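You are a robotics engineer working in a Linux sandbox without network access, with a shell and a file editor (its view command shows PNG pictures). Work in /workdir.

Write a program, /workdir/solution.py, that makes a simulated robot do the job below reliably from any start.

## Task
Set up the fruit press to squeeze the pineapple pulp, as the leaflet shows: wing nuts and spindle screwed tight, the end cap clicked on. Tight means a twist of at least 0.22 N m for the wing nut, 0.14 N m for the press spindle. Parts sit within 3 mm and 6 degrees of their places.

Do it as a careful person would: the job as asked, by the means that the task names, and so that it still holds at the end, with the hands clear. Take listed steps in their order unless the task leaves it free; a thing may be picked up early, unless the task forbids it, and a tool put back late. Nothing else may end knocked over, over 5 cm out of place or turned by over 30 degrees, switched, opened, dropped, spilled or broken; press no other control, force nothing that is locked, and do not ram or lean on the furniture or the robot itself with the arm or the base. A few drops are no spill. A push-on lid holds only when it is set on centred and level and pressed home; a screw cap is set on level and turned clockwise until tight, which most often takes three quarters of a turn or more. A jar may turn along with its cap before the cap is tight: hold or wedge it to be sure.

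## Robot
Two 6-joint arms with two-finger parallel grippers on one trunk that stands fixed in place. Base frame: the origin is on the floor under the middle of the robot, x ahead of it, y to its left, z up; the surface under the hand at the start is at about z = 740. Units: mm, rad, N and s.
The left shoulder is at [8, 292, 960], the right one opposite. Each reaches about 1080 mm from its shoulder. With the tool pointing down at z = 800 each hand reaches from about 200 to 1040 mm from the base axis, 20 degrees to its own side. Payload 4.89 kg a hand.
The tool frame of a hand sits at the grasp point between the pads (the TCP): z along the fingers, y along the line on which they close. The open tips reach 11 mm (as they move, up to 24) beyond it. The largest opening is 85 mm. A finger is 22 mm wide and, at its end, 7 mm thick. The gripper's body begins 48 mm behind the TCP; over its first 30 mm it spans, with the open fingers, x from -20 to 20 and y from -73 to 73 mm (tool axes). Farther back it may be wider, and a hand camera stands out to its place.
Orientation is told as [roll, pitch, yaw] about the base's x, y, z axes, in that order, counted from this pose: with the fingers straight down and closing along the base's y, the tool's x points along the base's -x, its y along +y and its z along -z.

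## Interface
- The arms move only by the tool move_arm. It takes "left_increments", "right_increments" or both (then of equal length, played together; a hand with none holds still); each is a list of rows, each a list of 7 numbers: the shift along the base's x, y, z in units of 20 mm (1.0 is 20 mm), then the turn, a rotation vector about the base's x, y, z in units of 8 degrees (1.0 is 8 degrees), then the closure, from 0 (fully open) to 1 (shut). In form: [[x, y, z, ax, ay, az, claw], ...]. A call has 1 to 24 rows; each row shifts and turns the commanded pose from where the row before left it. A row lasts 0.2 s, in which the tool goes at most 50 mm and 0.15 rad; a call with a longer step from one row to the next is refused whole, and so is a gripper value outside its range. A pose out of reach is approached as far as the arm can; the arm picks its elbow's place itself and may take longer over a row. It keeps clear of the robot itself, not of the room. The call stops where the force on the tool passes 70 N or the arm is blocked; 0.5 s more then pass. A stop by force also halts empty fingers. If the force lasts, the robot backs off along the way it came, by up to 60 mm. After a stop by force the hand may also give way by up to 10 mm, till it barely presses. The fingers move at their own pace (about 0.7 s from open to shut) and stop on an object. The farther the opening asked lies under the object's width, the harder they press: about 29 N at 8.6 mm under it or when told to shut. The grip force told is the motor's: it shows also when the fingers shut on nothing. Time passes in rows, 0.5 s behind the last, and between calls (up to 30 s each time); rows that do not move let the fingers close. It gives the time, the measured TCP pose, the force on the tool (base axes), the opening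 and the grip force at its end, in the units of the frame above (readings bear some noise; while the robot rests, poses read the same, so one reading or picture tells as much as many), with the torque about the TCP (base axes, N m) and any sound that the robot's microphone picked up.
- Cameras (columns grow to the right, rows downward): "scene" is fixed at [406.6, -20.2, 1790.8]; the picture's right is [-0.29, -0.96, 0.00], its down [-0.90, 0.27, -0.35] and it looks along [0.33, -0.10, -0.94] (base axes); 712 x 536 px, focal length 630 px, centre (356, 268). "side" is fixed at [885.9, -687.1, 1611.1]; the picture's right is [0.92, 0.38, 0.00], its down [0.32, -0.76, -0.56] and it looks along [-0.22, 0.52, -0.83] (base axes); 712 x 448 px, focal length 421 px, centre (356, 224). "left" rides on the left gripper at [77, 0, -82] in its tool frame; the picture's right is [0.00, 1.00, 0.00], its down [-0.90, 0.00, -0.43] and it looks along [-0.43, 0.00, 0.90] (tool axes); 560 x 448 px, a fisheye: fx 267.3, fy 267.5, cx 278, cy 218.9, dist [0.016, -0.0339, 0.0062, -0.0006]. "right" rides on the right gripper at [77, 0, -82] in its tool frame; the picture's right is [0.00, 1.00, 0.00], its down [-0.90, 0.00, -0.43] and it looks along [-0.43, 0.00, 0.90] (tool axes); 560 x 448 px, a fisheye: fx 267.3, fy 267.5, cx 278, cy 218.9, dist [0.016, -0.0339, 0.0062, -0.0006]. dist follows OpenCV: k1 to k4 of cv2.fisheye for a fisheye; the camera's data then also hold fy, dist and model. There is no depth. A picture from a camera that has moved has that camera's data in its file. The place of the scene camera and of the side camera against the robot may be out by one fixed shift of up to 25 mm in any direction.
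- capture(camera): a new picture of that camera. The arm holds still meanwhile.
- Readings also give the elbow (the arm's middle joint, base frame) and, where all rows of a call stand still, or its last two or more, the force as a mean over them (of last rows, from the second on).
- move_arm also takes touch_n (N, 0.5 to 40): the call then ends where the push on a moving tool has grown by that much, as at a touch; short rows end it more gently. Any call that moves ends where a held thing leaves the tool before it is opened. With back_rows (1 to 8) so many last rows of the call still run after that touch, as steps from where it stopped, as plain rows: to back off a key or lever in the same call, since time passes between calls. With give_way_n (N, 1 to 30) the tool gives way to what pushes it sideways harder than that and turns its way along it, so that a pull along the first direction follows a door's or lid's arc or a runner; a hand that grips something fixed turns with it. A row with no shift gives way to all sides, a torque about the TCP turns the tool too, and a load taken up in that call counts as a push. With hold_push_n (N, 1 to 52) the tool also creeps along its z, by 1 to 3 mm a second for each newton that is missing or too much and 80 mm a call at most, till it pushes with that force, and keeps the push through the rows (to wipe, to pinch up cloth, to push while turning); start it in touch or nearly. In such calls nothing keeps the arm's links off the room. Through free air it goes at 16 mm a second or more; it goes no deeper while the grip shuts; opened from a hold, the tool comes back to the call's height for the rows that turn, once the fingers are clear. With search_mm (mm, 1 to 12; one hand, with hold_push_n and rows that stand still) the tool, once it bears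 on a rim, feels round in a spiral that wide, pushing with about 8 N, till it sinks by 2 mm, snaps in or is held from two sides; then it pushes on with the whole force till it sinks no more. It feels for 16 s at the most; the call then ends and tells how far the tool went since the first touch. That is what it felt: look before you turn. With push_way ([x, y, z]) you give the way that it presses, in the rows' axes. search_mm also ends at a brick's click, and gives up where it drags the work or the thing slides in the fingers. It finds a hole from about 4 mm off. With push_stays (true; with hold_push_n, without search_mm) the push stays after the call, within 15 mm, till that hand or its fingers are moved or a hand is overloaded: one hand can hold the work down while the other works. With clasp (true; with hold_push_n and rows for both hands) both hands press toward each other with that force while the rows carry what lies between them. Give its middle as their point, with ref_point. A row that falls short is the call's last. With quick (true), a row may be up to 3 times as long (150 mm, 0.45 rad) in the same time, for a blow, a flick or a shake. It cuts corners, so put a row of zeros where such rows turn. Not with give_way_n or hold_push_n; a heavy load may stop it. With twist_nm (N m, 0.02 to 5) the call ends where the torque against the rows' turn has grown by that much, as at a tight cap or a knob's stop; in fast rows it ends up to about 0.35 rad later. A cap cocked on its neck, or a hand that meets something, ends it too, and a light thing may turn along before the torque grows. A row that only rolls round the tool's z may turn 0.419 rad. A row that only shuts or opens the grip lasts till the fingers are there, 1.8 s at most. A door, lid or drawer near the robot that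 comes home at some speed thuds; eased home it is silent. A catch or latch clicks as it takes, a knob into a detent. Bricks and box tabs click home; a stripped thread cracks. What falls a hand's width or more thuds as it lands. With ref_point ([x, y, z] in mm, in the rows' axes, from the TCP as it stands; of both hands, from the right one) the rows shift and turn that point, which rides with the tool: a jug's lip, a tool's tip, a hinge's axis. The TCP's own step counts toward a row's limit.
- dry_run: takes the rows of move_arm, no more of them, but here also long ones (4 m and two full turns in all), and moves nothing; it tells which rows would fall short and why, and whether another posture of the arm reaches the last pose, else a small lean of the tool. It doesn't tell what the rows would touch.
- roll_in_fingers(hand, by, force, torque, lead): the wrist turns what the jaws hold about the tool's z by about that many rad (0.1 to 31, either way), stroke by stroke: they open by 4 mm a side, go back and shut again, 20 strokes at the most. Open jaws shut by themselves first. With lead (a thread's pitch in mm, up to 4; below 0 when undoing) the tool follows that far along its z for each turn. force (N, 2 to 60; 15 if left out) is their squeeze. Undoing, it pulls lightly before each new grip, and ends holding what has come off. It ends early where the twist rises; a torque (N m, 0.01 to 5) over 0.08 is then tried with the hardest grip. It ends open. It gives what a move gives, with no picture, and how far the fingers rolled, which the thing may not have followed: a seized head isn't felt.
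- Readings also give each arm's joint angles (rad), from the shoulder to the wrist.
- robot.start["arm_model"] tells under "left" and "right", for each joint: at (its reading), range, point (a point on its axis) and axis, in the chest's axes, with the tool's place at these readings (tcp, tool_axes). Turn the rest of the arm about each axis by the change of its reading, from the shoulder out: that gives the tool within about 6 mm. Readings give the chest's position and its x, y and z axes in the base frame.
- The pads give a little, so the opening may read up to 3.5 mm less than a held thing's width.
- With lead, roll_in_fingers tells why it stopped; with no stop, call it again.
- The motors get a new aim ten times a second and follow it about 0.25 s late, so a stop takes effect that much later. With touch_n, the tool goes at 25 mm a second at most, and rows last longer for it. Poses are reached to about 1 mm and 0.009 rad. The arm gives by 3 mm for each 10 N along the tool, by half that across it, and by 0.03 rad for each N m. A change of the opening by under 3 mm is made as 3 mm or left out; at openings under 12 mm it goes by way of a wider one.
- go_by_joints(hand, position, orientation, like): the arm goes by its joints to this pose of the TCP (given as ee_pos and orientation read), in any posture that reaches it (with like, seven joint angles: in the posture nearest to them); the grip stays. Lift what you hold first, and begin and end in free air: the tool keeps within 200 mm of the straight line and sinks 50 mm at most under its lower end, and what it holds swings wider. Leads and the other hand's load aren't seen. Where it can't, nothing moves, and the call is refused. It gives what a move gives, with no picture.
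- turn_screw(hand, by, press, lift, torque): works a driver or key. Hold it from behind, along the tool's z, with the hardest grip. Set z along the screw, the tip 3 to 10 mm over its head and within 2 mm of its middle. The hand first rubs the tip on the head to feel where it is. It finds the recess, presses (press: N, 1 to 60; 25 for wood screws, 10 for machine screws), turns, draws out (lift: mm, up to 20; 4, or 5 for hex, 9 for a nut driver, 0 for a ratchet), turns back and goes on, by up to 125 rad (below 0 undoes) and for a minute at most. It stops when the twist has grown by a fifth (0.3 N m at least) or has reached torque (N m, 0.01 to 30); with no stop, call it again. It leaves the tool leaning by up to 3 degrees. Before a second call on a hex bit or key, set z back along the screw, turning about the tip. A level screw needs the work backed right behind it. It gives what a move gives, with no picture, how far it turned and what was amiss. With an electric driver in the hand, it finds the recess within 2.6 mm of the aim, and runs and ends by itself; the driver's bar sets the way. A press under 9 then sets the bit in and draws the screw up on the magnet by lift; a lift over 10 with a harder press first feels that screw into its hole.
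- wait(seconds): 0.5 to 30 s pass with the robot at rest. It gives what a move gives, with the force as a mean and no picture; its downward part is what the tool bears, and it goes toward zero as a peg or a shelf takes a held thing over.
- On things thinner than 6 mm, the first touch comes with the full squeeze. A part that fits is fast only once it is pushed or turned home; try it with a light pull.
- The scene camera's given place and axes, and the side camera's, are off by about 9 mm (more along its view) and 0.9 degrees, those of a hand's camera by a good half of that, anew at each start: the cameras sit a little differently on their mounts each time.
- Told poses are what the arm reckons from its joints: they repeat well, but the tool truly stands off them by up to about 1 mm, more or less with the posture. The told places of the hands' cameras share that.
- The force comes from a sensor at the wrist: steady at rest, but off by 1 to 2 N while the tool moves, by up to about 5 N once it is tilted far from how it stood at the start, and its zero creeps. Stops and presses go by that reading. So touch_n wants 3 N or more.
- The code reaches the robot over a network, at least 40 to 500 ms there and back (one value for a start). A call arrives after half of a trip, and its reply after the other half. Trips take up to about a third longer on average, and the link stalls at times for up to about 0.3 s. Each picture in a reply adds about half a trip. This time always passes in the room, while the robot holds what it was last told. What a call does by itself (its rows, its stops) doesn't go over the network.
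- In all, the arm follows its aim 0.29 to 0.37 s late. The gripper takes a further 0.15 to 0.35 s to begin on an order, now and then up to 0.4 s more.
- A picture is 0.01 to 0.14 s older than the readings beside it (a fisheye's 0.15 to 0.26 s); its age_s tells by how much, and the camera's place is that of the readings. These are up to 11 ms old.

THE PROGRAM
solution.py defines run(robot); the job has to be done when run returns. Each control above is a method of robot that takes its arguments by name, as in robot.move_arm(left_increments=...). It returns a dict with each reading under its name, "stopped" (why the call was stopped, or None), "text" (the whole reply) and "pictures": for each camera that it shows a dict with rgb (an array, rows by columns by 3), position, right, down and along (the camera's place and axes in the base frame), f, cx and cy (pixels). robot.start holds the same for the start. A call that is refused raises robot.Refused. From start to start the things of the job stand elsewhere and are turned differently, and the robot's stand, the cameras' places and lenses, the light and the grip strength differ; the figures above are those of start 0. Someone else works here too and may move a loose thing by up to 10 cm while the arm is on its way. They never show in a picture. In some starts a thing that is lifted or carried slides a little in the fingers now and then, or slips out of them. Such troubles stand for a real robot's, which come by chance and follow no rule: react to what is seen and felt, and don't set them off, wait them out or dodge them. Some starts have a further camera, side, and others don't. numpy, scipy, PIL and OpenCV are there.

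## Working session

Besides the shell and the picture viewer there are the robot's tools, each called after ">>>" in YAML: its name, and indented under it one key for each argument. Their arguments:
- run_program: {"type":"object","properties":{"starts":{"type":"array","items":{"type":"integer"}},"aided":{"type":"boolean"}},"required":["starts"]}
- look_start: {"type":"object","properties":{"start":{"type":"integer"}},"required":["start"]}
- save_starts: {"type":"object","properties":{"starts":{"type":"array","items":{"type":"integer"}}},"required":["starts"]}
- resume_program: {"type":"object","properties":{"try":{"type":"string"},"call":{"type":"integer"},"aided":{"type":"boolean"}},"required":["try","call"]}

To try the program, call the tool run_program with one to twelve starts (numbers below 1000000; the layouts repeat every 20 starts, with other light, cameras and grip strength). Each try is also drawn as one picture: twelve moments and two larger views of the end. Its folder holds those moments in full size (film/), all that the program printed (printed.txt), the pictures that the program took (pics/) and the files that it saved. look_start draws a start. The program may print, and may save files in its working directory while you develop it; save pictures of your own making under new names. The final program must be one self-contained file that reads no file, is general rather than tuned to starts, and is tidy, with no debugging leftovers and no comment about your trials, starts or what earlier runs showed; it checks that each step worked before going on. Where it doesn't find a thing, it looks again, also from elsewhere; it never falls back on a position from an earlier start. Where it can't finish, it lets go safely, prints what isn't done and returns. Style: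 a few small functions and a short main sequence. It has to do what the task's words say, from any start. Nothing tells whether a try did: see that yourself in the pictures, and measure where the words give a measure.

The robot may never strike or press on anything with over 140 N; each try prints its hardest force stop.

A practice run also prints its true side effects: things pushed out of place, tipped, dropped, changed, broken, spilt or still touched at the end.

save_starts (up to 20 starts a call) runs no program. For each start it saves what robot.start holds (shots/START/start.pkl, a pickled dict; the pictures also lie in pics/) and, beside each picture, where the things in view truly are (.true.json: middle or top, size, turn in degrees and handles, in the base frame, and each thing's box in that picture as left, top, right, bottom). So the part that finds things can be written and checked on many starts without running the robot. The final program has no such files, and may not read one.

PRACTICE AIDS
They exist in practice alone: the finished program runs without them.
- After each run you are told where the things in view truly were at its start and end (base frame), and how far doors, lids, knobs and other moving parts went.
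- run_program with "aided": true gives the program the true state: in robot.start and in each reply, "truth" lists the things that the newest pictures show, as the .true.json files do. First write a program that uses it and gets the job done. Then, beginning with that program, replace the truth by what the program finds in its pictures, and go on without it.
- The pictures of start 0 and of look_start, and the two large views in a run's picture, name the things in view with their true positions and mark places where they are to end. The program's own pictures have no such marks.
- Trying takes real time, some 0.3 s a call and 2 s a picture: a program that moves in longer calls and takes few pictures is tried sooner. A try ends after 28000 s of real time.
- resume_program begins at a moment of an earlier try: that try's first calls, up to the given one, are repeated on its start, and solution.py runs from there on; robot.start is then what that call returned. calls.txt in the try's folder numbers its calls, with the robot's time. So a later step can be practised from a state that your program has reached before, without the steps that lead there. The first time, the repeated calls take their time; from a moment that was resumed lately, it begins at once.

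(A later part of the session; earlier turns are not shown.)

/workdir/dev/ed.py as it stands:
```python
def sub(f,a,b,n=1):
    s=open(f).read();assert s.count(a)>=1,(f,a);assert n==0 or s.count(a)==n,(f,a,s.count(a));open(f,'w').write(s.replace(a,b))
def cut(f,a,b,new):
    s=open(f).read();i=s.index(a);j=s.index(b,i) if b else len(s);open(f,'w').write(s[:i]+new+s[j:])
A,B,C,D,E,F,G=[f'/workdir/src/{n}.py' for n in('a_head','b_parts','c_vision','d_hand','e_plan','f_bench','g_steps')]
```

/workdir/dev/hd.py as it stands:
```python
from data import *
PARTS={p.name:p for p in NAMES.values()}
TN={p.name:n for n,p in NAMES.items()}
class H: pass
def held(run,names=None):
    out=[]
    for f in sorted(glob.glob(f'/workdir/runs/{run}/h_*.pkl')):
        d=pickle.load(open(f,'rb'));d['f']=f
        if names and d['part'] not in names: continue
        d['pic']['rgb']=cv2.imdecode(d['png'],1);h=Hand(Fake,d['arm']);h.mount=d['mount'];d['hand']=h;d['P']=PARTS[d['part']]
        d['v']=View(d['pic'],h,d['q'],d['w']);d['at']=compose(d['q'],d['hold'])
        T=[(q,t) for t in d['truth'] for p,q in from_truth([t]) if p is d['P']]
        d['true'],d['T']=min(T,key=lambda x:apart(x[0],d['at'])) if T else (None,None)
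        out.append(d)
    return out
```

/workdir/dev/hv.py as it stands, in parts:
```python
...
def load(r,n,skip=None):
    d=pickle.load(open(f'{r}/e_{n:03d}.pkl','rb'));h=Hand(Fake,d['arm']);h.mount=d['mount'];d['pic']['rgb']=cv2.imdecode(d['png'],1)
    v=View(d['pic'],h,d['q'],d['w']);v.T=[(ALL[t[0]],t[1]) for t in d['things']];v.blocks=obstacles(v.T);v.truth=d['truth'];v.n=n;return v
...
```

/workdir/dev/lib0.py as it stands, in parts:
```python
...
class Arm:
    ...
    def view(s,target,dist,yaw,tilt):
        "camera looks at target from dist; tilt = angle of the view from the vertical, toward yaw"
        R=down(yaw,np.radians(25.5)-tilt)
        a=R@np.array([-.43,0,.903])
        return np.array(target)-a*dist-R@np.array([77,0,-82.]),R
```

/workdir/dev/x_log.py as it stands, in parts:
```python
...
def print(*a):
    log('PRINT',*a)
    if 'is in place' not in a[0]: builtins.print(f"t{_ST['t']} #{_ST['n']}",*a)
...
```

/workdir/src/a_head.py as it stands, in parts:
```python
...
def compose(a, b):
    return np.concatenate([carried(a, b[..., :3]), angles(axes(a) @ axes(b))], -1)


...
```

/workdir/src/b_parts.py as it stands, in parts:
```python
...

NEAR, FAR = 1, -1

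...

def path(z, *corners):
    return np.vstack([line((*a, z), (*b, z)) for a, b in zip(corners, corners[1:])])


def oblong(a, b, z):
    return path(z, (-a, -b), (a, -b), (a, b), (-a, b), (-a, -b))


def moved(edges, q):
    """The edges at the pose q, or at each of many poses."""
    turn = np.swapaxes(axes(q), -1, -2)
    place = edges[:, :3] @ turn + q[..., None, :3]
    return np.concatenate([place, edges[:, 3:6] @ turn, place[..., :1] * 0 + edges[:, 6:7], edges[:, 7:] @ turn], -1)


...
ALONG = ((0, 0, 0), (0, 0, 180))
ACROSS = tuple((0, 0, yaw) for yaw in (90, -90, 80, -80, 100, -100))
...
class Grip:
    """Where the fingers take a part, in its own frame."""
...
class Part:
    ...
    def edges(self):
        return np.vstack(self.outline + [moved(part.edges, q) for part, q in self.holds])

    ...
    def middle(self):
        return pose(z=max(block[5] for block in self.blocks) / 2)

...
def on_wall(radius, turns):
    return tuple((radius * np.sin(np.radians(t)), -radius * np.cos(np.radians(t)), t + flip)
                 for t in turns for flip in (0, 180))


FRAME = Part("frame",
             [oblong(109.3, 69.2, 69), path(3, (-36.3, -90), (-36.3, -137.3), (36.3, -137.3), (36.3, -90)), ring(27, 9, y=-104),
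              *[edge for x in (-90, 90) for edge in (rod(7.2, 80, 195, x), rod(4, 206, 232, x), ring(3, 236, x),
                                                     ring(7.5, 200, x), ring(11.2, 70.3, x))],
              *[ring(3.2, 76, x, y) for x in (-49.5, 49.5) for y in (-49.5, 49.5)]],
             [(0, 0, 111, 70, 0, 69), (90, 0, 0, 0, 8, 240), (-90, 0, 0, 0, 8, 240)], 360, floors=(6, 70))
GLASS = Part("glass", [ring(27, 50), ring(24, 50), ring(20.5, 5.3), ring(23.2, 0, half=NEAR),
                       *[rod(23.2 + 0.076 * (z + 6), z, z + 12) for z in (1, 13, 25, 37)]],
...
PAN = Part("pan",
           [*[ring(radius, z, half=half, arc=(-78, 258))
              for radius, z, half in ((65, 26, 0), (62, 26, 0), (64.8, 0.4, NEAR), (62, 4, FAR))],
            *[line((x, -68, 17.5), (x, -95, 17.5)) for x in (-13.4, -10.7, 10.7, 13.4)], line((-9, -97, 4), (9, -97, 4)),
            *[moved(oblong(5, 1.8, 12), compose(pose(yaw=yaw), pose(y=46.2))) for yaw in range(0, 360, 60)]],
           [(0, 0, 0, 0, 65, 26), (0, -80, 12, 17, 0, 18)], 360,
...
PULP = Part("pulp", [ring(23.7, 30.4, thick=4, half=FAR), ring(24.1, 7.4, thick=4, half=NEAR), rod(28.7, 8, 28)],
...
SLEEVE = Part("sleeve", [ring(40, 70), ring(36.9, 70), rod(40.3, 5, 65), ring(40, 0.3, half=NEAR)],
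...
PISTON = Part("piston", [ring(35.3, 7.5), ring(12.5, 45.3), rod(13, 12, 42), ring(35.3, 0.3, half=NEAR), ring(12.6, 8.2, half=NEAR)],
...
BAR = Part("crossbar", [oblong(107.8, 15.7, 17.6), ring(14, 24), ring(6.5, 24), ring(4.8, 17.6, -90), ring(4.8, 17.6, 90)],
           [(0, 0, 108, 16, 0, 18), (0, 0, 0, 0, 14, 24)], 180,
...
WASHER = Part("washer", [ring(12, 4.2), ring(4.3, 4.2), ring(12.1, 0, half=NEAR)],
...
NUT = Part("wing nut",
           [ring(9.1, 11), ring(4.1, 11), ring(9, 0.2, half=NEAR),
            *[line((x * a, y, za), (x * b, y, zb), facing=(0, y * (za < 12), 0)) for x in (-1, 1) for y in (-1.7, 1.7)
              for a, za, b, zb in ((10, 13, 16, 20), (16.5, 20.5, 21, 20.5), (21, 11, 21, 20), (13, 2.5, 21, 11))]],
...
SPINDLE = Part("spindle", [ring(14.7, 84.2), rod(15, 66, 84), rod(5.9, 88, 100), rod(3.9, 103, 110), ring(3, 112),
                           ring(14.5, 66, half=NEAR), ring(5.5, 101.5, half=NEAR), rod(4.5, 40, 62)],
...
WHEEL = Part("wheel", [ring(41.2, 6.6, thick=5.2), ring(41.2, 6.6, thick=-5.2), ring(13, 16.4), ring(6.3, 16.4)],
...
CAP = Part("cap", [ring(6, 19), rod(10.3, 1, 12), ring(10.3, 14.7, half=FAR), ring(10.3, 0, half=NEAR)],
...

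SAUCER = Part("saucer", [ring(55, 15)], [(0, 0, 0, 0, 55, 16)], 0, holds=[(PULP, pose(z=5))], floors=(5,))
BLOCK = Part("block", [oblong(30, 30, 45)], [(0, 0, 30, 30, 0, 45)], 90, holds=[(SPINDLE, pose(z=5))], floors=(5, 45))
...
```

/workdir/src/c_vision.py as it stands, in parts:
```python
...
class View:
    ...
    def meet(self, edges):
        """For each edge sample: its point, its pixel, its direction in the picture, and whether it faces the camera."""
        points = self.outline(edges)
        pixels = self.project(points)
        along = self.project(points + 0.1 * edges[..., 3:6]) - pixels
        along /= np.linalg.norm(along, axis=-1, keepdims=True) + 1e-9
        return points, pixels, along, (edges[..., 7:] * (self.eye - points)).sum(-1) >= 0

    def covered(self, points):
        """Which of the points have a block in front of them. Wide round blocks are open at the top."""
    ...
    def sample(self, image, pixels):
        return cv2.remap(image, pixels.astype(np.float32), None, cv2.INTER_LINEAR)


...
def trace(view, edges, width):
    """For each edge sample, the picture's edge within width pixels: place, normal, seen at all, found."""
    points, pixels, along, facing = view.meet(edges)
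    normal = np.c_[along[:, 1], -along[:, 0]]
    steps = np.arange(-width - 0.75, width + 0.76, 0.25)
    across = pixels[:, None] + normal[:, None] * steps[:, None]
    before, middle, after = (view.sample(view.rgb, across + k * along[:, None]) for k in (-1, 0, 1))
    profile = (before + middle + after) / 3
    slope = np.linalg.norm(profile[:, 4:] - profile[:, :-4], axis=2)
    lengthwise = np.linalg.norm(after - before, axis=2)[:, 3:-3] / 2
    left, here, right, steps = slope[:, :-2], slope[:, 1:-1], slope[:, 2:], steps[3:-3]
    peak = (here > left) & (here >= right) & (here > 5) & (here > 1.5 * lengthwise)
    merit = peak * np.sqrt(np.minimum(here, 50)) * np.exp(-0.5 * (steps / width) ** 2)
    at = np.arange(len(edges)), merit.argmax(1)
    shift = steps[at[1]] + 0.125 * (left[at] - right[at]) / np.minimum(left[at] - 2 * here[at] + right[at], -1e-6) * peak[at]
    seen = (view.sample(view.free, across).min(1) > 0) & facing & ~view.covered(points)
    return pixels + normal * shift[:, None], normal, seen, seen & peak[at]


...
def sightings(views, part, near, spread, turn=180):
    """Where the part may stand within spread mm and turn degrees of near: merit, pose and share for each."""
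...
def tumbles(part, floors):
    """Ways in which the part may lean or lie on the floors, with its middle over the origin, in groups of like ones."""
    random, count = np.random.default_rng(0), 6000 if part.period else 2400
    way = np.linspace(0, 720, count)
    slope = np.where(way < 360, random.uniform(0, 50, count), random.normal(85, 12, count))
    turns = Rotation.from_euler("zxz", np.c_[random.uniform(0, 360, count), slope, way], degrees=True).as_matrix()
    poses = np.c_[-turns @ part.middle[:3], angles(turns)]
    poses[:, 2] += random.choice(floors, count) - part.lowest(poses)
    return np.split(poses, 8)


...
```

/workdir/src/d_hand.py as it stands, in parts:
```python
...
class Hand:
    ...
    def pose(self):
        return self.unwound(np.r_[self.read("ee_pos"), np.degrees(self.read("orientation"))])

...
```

View /tmp/m.png

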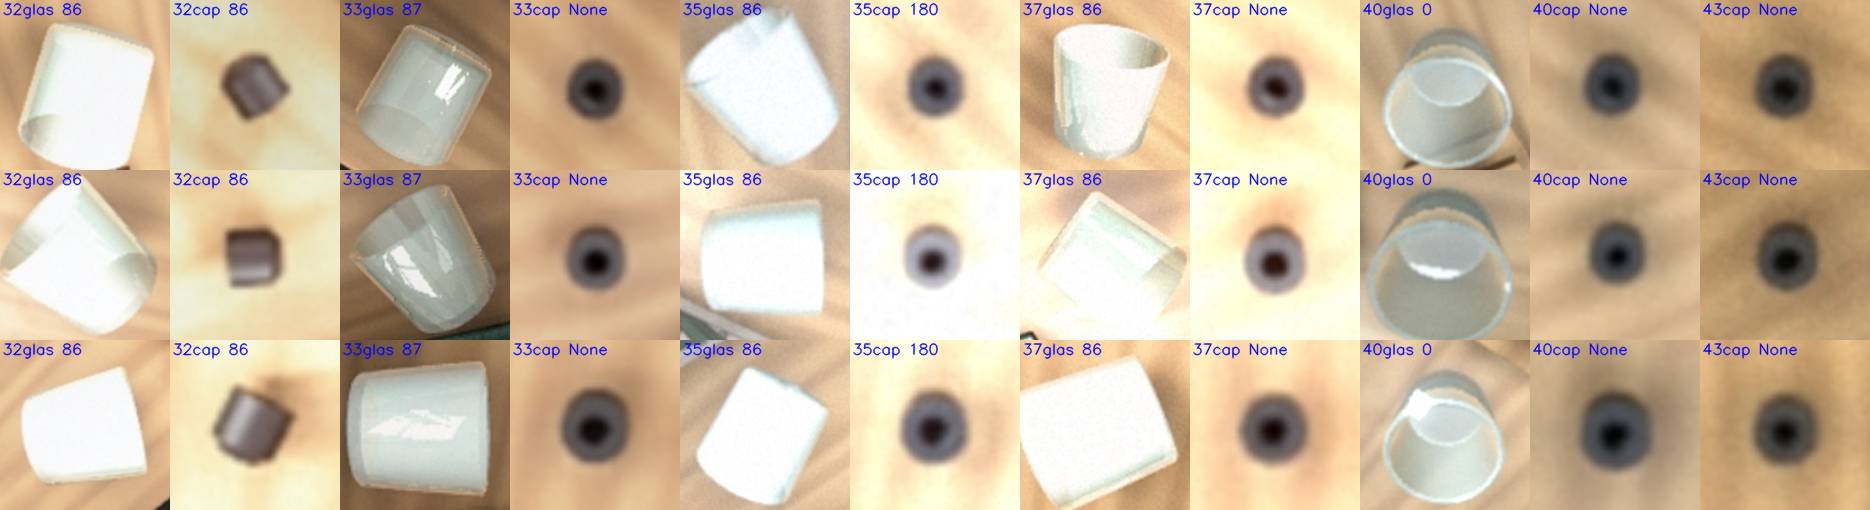

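```bash
cd /workdir/dev; python3 - <<'EE'
from ed import *
cut(B,'NEAR, FAR = 1, -1','def path(','''# An edge is hidden from the directions whose product with its facing is below -1.
# A ring's facing is given outwards and upwards.
NEAR, FAR, ABOVE, ASIDE, RIM, FOOT = (99, 0), (-99, 0), (0, 99), (0, -1.2), (1.05, 0.95), (1.05, -1.05)


def ring(radius, z, facing=(0, 0), x=0.0, y=0.0, thick=0.0, arc=(0, 360)):
    """Edge samples: place, direction, radius of the rounding, and facing."""
    count = int(np.clip(radius * 3, 16, 90) * (arc[1] - arc[0]) / 360)
    a = np.radians(arc[0] + (np.arange(count) + 0.5) / count * (arc[1] - arc[0]))
    cos, sin, one, (out, up) = np.cos(a), np.sin(a), np.ones(count), facing
    return np.c_[x + radius * cos, y + radius * sin, z * one, -sin, cos, 0 * one, thick * one, out * cos, out * sin, up * one]


def line(a, b, thick=0.0, facing=(0, 0, 0)):
    a, way = np.array(a, float), np.subtract(b, a)
    count = int(np.clip(np.linalg.norm(way) / 2, 3, 40))
    share = (np.arange(count)[:, None] + 0.5) / count
    return np.c_[a + way * share, np.tile([*way / np.linalg.norm(way), thick, *facing], (count, 1))]


def rod(radius, low, high, facing=(0, 0), x=0.0):
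    return np.vstack([line((x, 0, low), (x, 0, high), side * radius, (0, *facing)) for side in (-1, 1)])


''')
cut(B,'FRAME = Part(','SAUCER = Part(','''FRAME = Part("frame",
             [oblong(109.3, 69.2, 69), path(3, (-36.3, -90), (-36.3, -137.3), (36.3, -137.3), (36.3, -90)), ring(27, 9, y=-104),
              *[rod(radius, low, high, x=x) for x in (-90, 90) for radius, low, high in ((7.2, 80, 195), (4, 206, 232))],
              *[ring(radius, z, x=x) for x in (-90, 90) for radius, z in ((3, 236), (7.5, 200), (11.2, 70.3))],
              *[ring(3.2, 76, x=x, y=y) for x in (-49.5, 49.5) for y in (-49.5, 49.5)]],
             [(0, 0, 111, 70, 0, 69), (90, 0, 0, 0, 8, 240), (-90, 0, 0, 0, 8, 240)], 360, floors=(6, 70))
GLASS = Part("glass",
             [ring(27, 50, RIM), ring(24, 50, ABOVE), ring(20.5, 5.3, ABOVE), ring(23.2, 0, FOOT),
              *[rod(23.2 + 0.076 * (z + 6), z, z + 12, ASIDE) for z in (1, 13, 25, 37)]],
             [(0, 0, 0, 0, 27, 50)], 0, Grip(54, 78, 42, 18, 12))
PAN = Part("pan",
           [*[ring(*level, arc=(-78, 258)) for level in ((65, 26), (62, 26), (64.8, 0.4, NEAR), (62, 4, FAR))],
            *[line((x, -68, 17.5), (x, -95, 17.5)) for x in (-13.4, -10.7, 10.7, 13.4)], line((-9, -97, 4), (9, -97, 4)),
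            *[moved(oblong(5, 1.8, 12), compose(pose(yaw=yaw), pose(y=46.2))) for yaw in range(0, 360, 60)]],
           [(0, 0, 0, 0, 65, 26), (0, -80, 12, 17, 0, 18)], 360,
           Grip(3, 15, 18, 8, 6, on_wall(63.5, (180, 158, -158, 28, -28)), play=(9, 0, 9, 4, 5, 7)), floors=(4,))
PULP = Part("pulp", [ring(23.7, 30.4, FAR, thick=4), ring(24.1, 7.4, NEAR, thick=4), rod(28.7, 8, 28, ASIDE)],
            [(0, 0, 0, 0, 29, 36)], 0, Grip(58, 76, 20, 11, 4, squeeze=4))
SLEEVE = Part("sleeve", [ring(40, 70, RIM), ring(36.9, 70, ABOVE), rod(40.3, 5, 65), ring(40, 0.3, FOOT)],
              [(0, 0, 0, 0, 40, 70)], 0, Grip(80, 85, 59, 13, 30))
PISTON = Part("piston", [ring(35.3, 7.5, RIM), ring(12.5, 45.3, RIM), rod(13, 12, 42), ring(35.3, 0.3, FOOT), ring(12.6, 8.2, NEAR)],
              [(0, 0, 0, 0, 36, 8), (0, 0, 0, 0, 13, 46)], 0, Grip(26, 44, 37, 11, 12), floors=(8,))
BAR = Part("crossbar", [oblong(107.8, 15.7, 17.6), ring(14, 24), ring(6.5, 24), ring(4.8, 17.6, x=-90), ring(4.8, 17.6, x=90)],
           [(0, 0, 108, 16, 0, 18), (0, 0, 0, 0, 14, 24)], 180,
           Grip(32, 48, 10, 7.5, 1.5, ALONG, play=(9, 0, 9, 0, 6, 0)), floors=(18,))
WASHER = Part("washer", [ring(12, 4.2), ring(4.3, 4.2), ring(12.1, 0, NEAR)],
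              [(0, 0, 0, 0, 12, 4)], 0, Grip(24, 38, 2, 3.5, -6, ACROSS))
NUT = Part("wing nut",
           [ring(9.1, 11), ring(4.1, 11), ring(9, 0.2, NEAR),
            *[line((x * a, y, za), (x * b, y, zb), facing=(0, y * (za < 12) * 2.5, 0)) for x in (-1, 1) for y in (-1.7, 1.7)
              for a, za, b, zb in ((10, 13, 16, 20), (16.5, 20.5, 21, 20.5), (21, 11, 21, 20), (13, 2.5, 21, 11))]],
           [(0, 0, 17, 0, 4, 21), (0, 0, 0, 0, 9, 11)], 180, Grip(18, 34, 7, 4.5, 1.5, ALONG))
SPINDLE = Part("spindle",
               [rod(4.5, 40, 62, ASIDE), ring(14.5, 66, FOOT), rod(15, 66, 84), ring(14.7, 84.2, RIM), rod(5.9, 88, 100),
                ring(5.5, 101.5, NEAR), rod(3.9, 103, 110), ring(3, 112, RIM)],
               [(0, 0, 0, 0, 6, 112), (0, 0, 0, 0, 15, 85)], 0, Grip(30, 48, 76, 10, 64))
WHEEL = Part("wheel", [ring(41.2, 6.6, thick=5.2), ring(41.2, 6.6, thick=-5.2), ring(13, 16.4), ring(6.3, 16.4)],
             [(0, 0, 0, 0, 47, 16)], 0, Grip(26, 40, 13, 4, 9, play=(9, 0, 9, 0, 6, 0)))
CAP = Part("cap", [ring(6, 19, RIM), rod(10.3, 1, 12), ring(10.3, 14.7, FAR), ring(10.3, 0, FOOT)],
           [(0, 0, 0, 0, 11, 19)], 0, Grip(21, 36, 11, 7, 2))

''')
sub(B,"facing=(0, y * (za < 12) * 2.5, 0)","facing=(0, 99 * y * (za < 12), 0)")
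sub(C,'''        return points, pixels, along, (edges[..., 7:] * (self.eye - points)).sum(-1) >= 0''',
'''        sight = self.eye - points
        return points, pixels, along, (edges[..., 7:] * sight).sum(-1) > -np.linalg.norm(sight, axis=-1)''')
sub(C,'''    seen = (view.sample(view.free, across).min(1) > 0) & facing & ~view.covered(points)
''','''    glare = (profile.mean(2).min(1) > 235) & ~peak[at]
    seen = (view.sample(view.free, across).min(1) > 0) & facing & ~glare & ~view.covered(points)
''')
sub(C,'''    return np.split(poses, 8)
''','''    return np.split(poses, 8)[:8 if part.middle[2] > part.size / 2 else 4]       # flat things do not lie on their side
''')
EE
export OMP_NUM_THREADS=1; python3 hv.py 016; python3 - <<'E'
from sp import *
for r,n,y in(('35',520,0),('37',536,0)):
    v=load(f'/workdir/runs/017_start{r}',n);q=[q for p,q in v.T if p is SPINDLE][0];print([round(s[2],2) for s in sightings([v],SPINDLE,q,8,6)])
E
```

```text
10 cap       n10 old med 0.80 min 0.71 | new med 0.81 min 0.71 (31#483) shift max 0.1
10 crossbar  n12 old med 0.81 min 0.72 | new med 0.81 min 0.72 (26#150) shift max 0.1
10 glass     n12 old med 0.91 min 0.79 | new med 0.92 min 0.84 (27#46) shift max 0.1
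10 pan       n12 old med 0.76 min 0.66 | new med 0.79 min 0.70 (25#67) shift max 0.1
10 piston    n12 old med 0.72 min 0.60 | new med 0.72 min 0.60 (31#145) shift max 0.1
10 pulp      n12 old med 0.77 min 0.42 | new med 0.79 min 0.55 (20#90) shift max 0.1
10 sleeve    n12 old med 0.76 min 0.70 | new med 0.77 min 0.70 (22#107) shift max 0.1
10 washer    n22 old med 0.78 min 0.45 | new med 0.78 min 0.45 (22#190) shift max 0.1
10 wheel     n10 old med 0.66 min 0.62 | new med 0.66 min 0.62 (26#444) shift max 0.1
8  cap       n10 old med 1.00 min 0.91 | new med 1.00 min 0.93 (26#446) shift max 0.1
8  crossbar  n12 old med 0.97 min 0.91 | new med 0.97 min 0.93 (25#130) shift max 0.1
8  glass     n12 old med 0.82 min 0.68 | new med 0.84 min 0.67 (31#33) shift max 0.1
8  pan       n13 old med 0.77 min 0.70 | new med 0.81 min 0.72 (31#67) shift max 0.1
8  piston    n12 old med 0.79 min 0.71 | new med 0.80 min 0.71 (25#109) shift max 0.1
8  pulp      n12 old med 0.85 min 0.63 | new med 0.86 min 0.70 (25#69) shift max 0.1
8  sleeve    n12 old med 0.82 min 0.76 | new med 0.82 min 0.77 (25#89) shift max 0.1
8  spindle   n11 old med 0.81 min 0.73 | new med 0.82 min 0.79 (31#378) shift max 0.1
8  washer    n27 old med 0.81 min 0.49 | new med 0.81 min 0.51 (29#195) shift max 0.1
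8  wheel     n13 old med 0.80 min 0.74 | new med 0.80 min 0.73 (23#430) shift max 0.1
8  wing nut  n22 old med 0.80 min 0.58 | new med 0.74 min 0.60 (30#275) shift max 0.3
[np.float64(0.76), np.float64(0.76)]
[np.float64(0.75), np.float64(0.73)]
```

```bash
cd /workdir && cat build.sh && wc -l src/*.py && cat src/a_head.py src/b_parts.py
```

```text
#!/bin/sh
cd /workdir; cat src/[a-z]_*.py "$@" > solution.py
   80 src/a_head.py
  186 src/b_parts.py
  256 src/c_vision.py
  137 src/d_hand.py
  101 src/e_plan.py
  166 src/f_bench.py
  293 src/g_steps.py
 1219 total
"""Sets up the fruit press in the order of its leaflet.

A pose is [x, y, z, roll, pitch, yaw] in mm and degrees, in the base frame. A part's own frame
stands at the middle of its foot. A hand's own frame stands at the TCP, with z up the wrist, y along
the closing line and x pointing away from the hand camera.
"""
from contextlib import suppress
from dataclasses import dataclass, field
from functools import cache, cached_property
from itertools import product
from operator import itemgetter

import cv2
import numpy as np
from scipy.optimize import least_squares
from scipy.spatial.transform import Rotation

TABLE = 740.0
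DOWN = [0, 0, -1]
CAMERA = (-77, 0, 82)           # in the hand's frame


class Trouble(Exception):
    """The job cannot go on."""


class Setback(Trouble):
    """A try at a step has failed, and can be made again."""


# ---------------------------------------------------------------- poses

def pose(x=0.0, y=0.0, z=0.0, roll=0.0, pitch=0.0, yaw=0.0):
    return np.array([x, y, z, roll, pitch, yaw], float)


def axes(q):
    return Rotation.from_euler("xyz", q[..., 3:], degrees=True).as_matrix()


def angles(matrix):
    return Rotation.from_matrix(matrix).as_euler("xyz", degrees=True)


def carried(q, points):
    """Points given in the frame q, in the base frame."""
    return np.asarray(points, float) @ axes(q).T + q[:3]


def compose(a, b):
    return np.concatenate([carried(a, b[..., :3]), angles(axes(a) @ axes(b))], -1)


def inverse(q):
    return np.r_[-q[:3] @ axes(q), angles(axes(q).T)]


def wrap(angle, period=360.0):
    return (angle + period / 2) % period - period / 2


def tilt(q):
    return np.degrees(np.arccos(np.clip(axes(q)[2, 2], -1, 1)))


def leans(q):
    return tilt(q) > 5


def between(a, b, step=40.0, turn=8.0):
    """Poses from a to b on a straight line, at most step mm and turn degrees apart."""
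    rows = np.ceil(max(np.linalg.norm((b - a)[:3]) / step, np.linalg.norm((b - a)[3:]) / turn, 1))
    return list(np.linspace(a, b, int(rows) + 1))


def apart(a, b):
    """Level distance between two poses."""
    return np.hypot(*(a[:2] - b[:2]))


# ---------------------------------------------------------------- the parts

# An edge is hidden from the directions whose product with its facing is below -1.
# A ring's facing is given outwards and upwards.
NEAR, FAR, ABOVE, ASIDE, RIM, FOOT = (99, 0), (-99, 0), (0, 99), (0, -1.2), (1.05, 0.95), (1.05, -1.05)


def ring(radius, z, facing=(0, 0), x=0.0, y=0.0, thick=0.0, arc=(0, 360)):
    """Edge samples: place, direction, radius of the rounding, and facing."""
    count = int(np.clip(radius * 3, 16, 90) * (arc[1] - arc[0]) / 360)
    a = np.radians(arc[0] + (np.arange(count) + 0.5) / count * (arc[1] - arc[0]))
    cos, sin, one, (out, up) = np.cos(a), np.sin(a), np.ones(count), facing
    return np.c_[x + radius * cos, y + radius * sin, z * one, -sin, cos, 0 * one, thick * one, out * cos, out * sin, up * one]


def line(a, b, thick=0.0, facing=(0, 0, 0)):
    a, way = np.array(a, float), np.subtract(b, a)
    count = int(np.clip(np.linalg.norm(way) / 2, 3, 40))
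    share = (np.arange(count)[:, None] + 0.5) / count
    return np.c_[a + way * share, np.tile([*way / np.linalg.norm(way), thick, *facing], (count, 1))]


def rod(radius, low, high, facing=(0, 0), x=0.0):
    return np.vstack([line((x, 0, low), (x, 0, high), side * radius, (0, *facing)) for side in (-1, 1)])


def path(z, *corners):
    return np.vstack([line((*a, z), (*b, z)) for a, b in zip(corners, corners[1:])])


def oblong(a, b, z):
    return path(z, (-a, -b), (a, -b), (a, b), (-a, b), (-a, -b))


def moved(edges, q):
    """The edges at the pose q, or at each of many poses."""
    turn = np.swapaxes(axes(q), -1, -2)
    place = edges[:, :3] @ turn + q[..., None, :3]
    return np.concatenate([place, edges[:, 3:6] @ turn, place[..., :1] * 0 + edges[:, 6:7], edges[:, 7:] @ turn], -1)


ALL_ROUND = tuple((0, 0, yaw) for yaw in range(0, 360, 15))
ALONG = ((0, 0, 0), (0, 0, 180))
ACROSS = tuple((0, 0, yaw) for yaw in (90, -90, 80, -80, 100, -100))


@dataclass
class Grip:
    """Where the fingers take a part, in its own frame."""
    width: float                # of the part between the pads
    gap: float                  # opening on the way to it
    height: float               # at which the pads' middle line meets it
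    depth: float                # how far the fingertips reach beyond that
    floor: float                # lowest that the corner of a leaning fingertip may go
    spots: tuple = ALL_ROUND    # x, y and yaw of the hand
    squeeze: float = 12.0       # opening asked, under the width
    play: tuple = (9, 0, 9, 0, 0, 0)                # how far it may shift and turn between the pads


@dataclass(eq=False)
class Part:
    name: str
    outline: list               # edges that are seen from above
    blocks: list                # x, y, half length, half width, corner radius, top
    period: float = 0           # turn after which it looks the same; 0 if it is round
    grip: Grip = None
    holds: list = field(default_factory=list)       # parts that lie ready on it, with their poses
    floors: tuple = ()          # heights at which a small thing can come to rest on it

    @cached_property
    def size(self):
        return np.linalg.norm(self.edges[:, :2], axis=1).max()

    @cached_property
    def edges(self):
        return np.vstack(self.outline + [moved(part.edges, q) for part, q in self.holds])

    @cached_property
    def middle(self):
        return pose(z=max(block[5] for block in self.blocks) / 2)

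    @cached_property
    def span(self):
        return max(self.size, self.middle[2])

    def lowest(self, q):
        """Height of its lowest point at the pose q, or at each of many poses."""
        edges = moved(self.edges[::3], q)
        return np.minimum(q[..., 2], (edges[..., 2] - abs(edges[..., 6]) * np.hypot(edges[..., 3], edges[..., 4])).min(-1))


def on_wall(radius, turns):
    return tuple((radius * np.sin(np.radians(t)), -radius * np.cos(np.radians(t)), t + flip)
                 for t in turns for flip in (0, 180))


FRAME = Part("frame",
             [oblong(109.3, 69.2, 69), path(3, (-36.3, -90), (-36.3, -137.3), (36.3, -137.3), (36.3, -90)), ring(27, 9, y=-104),
              *[rod(radius, low, high, x=x) for x in (-90, 90) for radius, low, high in ((7.2, 80, 195), (4, 206, 232))],
              *[ring(radius, z, x=x) for x in (-90, 90) for radius, z in ((3, 236), (7.5, 200), (11.2, 70.3))],
              *[ring(3.2, 76, x=x, y=y) for x in (-49.5, 49.5) for y in (-49.5, 49.5)]],
             [(0, 0, 111, 70, 0, 69), (90, 0, 0, 0, 8, 240), (-90, 0, 0, 0, 8, 240)], 360, floors=(6, 70))
GLASS = Part("glass",
             [ring(27, 50, RIM), ring(24, 50, ABOVE), ring(20.5, 5.3, ABOVE), ring(23.2, 0, FOOT),
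              *[rod(23.2 + 0.076 * (z + 6), z, z + 12, ASIDE) for z in (1, 13, 25, 37)]],
             [(0, 0, 0, 0, 27, 50)], 0, Grip(54, 78, 42, 18, 12))
PAN = Part("pan",
           [*[ring(*level, arc=(-78, 258)) for level in ((65, 26), (62, 26), (64.8, 0.4, NEAR), (62, 4, FAR))],
            *[line((x, -68, 17.5), (x, -95, 17.5)) for x in (-13.4, -10.7, 10.7, 13.4)], line((-9, -97, 4), (9, -97, 4)),
            *[moved(oblong(5, 1.8, 12), compose(pose(yaw=yaw), pose(y=46.2))) for yaw in range(0, 360, 60)]],
           [(0, 0, 0, 0, 65, 26), (0, -80, 12, 17, 0, 18)], 360,
           Grip(3, 15, 18, 8, 6, on_wall(63.5, (180, 158, -158, 28, -28)), play=(9, 0, 9, 4, 5, 7)), floors=(4,))
PULP = Part("pulp", [ring(23.7, 30.4, FAR, thick=4), ring(24.1, 7.4, NEAR, thick=4), rod(28.7, 8, 28, ASIDE)],
            [(0, 0, 0, 0, 29, 36)], 0, Grip(58, 76, 20, 11, 4, squeeze=4))
SLEEVE = Part("sleeve", [ring(40, 70, RIM), ring(36.9, 70, ABOVE), rod(40.3, 5, 65), ring(40, 0.3, FOOT)],
              [(0, 0, 0, 0, 40, 70)], 0, Grip(80, 85, 59, 13, 30))
PISTON = Part("piston", [ring(35.3, 7.5, RIM), ring(12.5, 45.3, RIM), rod(13, 12, 42), ring(35.3, 0.3, FOOT), ring(12.6, 8.2, NEAR)],
              [(0, 0, 0, 0, 36, 8), (0, 0, 0, 0, 13, 46)], 0, Grip(26, 44, 37, 11, 12), floors=(8,))
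BAR = Part("crossbar", [oblong(107.8, 15.7, 17.6), ring(14, 24), ring(6.5, 24), ring(4.8, 17.6, x=-90), ring(4.8, 17.6, x=90)],
           [(0, 0, 108, 16, 0, 18), (0, 0, 0, 0, 14, 24)], 180,
           Grip(32, 48, 10, 7.5, 1.5, ALONG, play=(9, 0, 9, 0, 6, 0)), floors=(18,))
WASHER = Part("washer", [ring(12, 4.2), ring(4.3, 4.2), ring(12.1, 0, NEAR)],
              [(0, 0, 0, 0, 12, 4)], 0, Grip(24, 38, 2, 3.5, -6, ACROSS))
NUT = Part("wing nut",
           [ring(9.1, 11), ring(4.1, 11), ring(9, 0.2, NEAR),
            *[line((x * a, y, za), (x * b, y, zb), facing=(0, 99 * y * (za < 12), 0)) for x in (-1, 1) for y in (-1.7, 1.7)
              for a, za, b, zb in ((10, 13, 16, 20), (16.5, 20.5, 21, 20.5), (21, 11, 21, 20), (13, 2.5, 21, 11))]],
           [(0, 0, 17, 0, 4, 21), (0, 0, 0, 0, 9, 11)], 180, Grip(18, 34, 7, 4.5, 1.5, ALONG))
SPINDLE = Part("spindle",
               [rod(4.5, 40, 62, ASIDE), ring(14.5, 66, FOOT), rod(15, 66, 84), ring(14.7, 84.2, RIM), rod(5.9, 88, 100),
                ring(5.5, 101.5, NEAR), rod(3.9, 103, 110), ring(3, 112, RIM)],
               [(0, 0, 0, 0, 6, 112), (0, 0, 0, 0, 15, 85)], 0, Grip(30, 48, 76, 10, 64))
WHEEL = Part("wheel", [ring(41.2, 6.6, thick=5.2), ring(41.2, 6.6, thick=-5.2), ring(13, 16.4), ring(6.3, 16.4)],
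             [(0, 0, 0, 0, 47, 16)], 0, Grip(26, 40, 13, 4, 9, play=(9, 0, 9, 0, 6, 0)))
CAP = Part("cap", [ring(6, 19, RIM), rod(10.3, 1, 12), ring(10.3, 14.7, FAR), ring(10.3, 0, FOOT)],
           [(0, 0, 0, 0, 11, 19)], 0, Grip(21, 36, 11, 7, 2))

SAUCER = Part("saucer", [ring(55, 15)], [(0, 0, 0, 0, 55, 16)], 0, holds=[(PULP, pose(z=5))], floors=(5,))
BLOCK = Part("block", [oblong(30, 30, 45)], [(0, 0, 30, 30, 0, 45)], 90, holds=[(SPINDLE, pose(z=5))], floors=(5, 45))
BOARD = Part("board", [oblong(125, 35, 8)], [(0, 0, 125, 35, 0, 8), (-100, 0, 6, 30, 0, 16), (-50, 0, 6, 30, 0, 16)], 360,
             holds=[(WASHER, pose(-100, 0, 16)), (WASHER, pose(-50, 0, 16)), (NUT, pose(5, 0, 8, yaw=90)),
                    (NUT, pose(55, 0, 8, yaw=90)), (CAP, pose(102, 0, 8))], floors=(8, 16))


def obstacles(things, margin=0):
    """Upright blocks (x, y, cos, sin, half length, half width, radius, foot, top) of (part, pose) pairs."""
    return np.array([(*carried(q, (x, y, 0))[:2], *axes(q)[:2, 0], a, b, r + margin, q[2], q[2] + top)
                     for part, q in things for x, y, a, b, r, top in part.blocks]).reshape(-1, 9)


def outside(blocks, x, y):
    """Level distance of the places x, y from each block; below 0 within its outline."""
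    bx, by, cos, sin, a, b, r = blocks.T[:7]
    along, across = abs((x - bx) * cos + (y - by) * sin) - a, abs((y - by) * cos - (x - bx) * sin) - b
    return np.hypot(np.maximum(along, 0), np.maximum(across, 0)) + np.minimum(np.maximum(along, across), 0) - r


@dataclass
class Step:
    part: Part
    support: Part               # None where the part is put back
    seat: np.ndarray            # the part's pose in the support's frame
    lead: float                 # how far the part slides down before it sits
    short: float = 3.0          # if it stops this far over its seat or less, it has not caught on a rim
    thread: float = 0.0         # the last stretch of the lead, which it is screwed down
    pitch: float = 0.0
    torque: float = 0.0

    @property
    def any_yaw(self):
        return self.part.period == 0 or self.thread > 0


STEPS = [Step(GLASS, FRAME, pose(0, -104, 6), 4, short=2),
         Step(PAN, FRAME, pose(z=70), 8),
         Step(PULP, PAN, pose(z=4), 8, short=7),
         Step(SLEEVE, PAN, pose(z=4), 38),
         Step(PISTON, SLEEVE, pose(z=36), 34, short=7),
         Step(BAR, FRAME, pose(z=200), 36),
         *[Step(WASHER, FRAME, pose(x, 0, 218), 18, short=9) for x in (-90, 90)],
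         *[Step(NUT, FRAME, pose(x, 0, 222), 14, thread=9, pitch=1.25, torque=0.36) for x in (-90, 90)],
         Step(SPINDLE, BAR, pose(z=-42), 66, thread=10, pitch=1.75, torque=0.25),
         Step(WHEEL, SPINDLE, pose(z=84.5), 28),
         Step(CAP, SPINDLE, pose(z=101), 11)]
```

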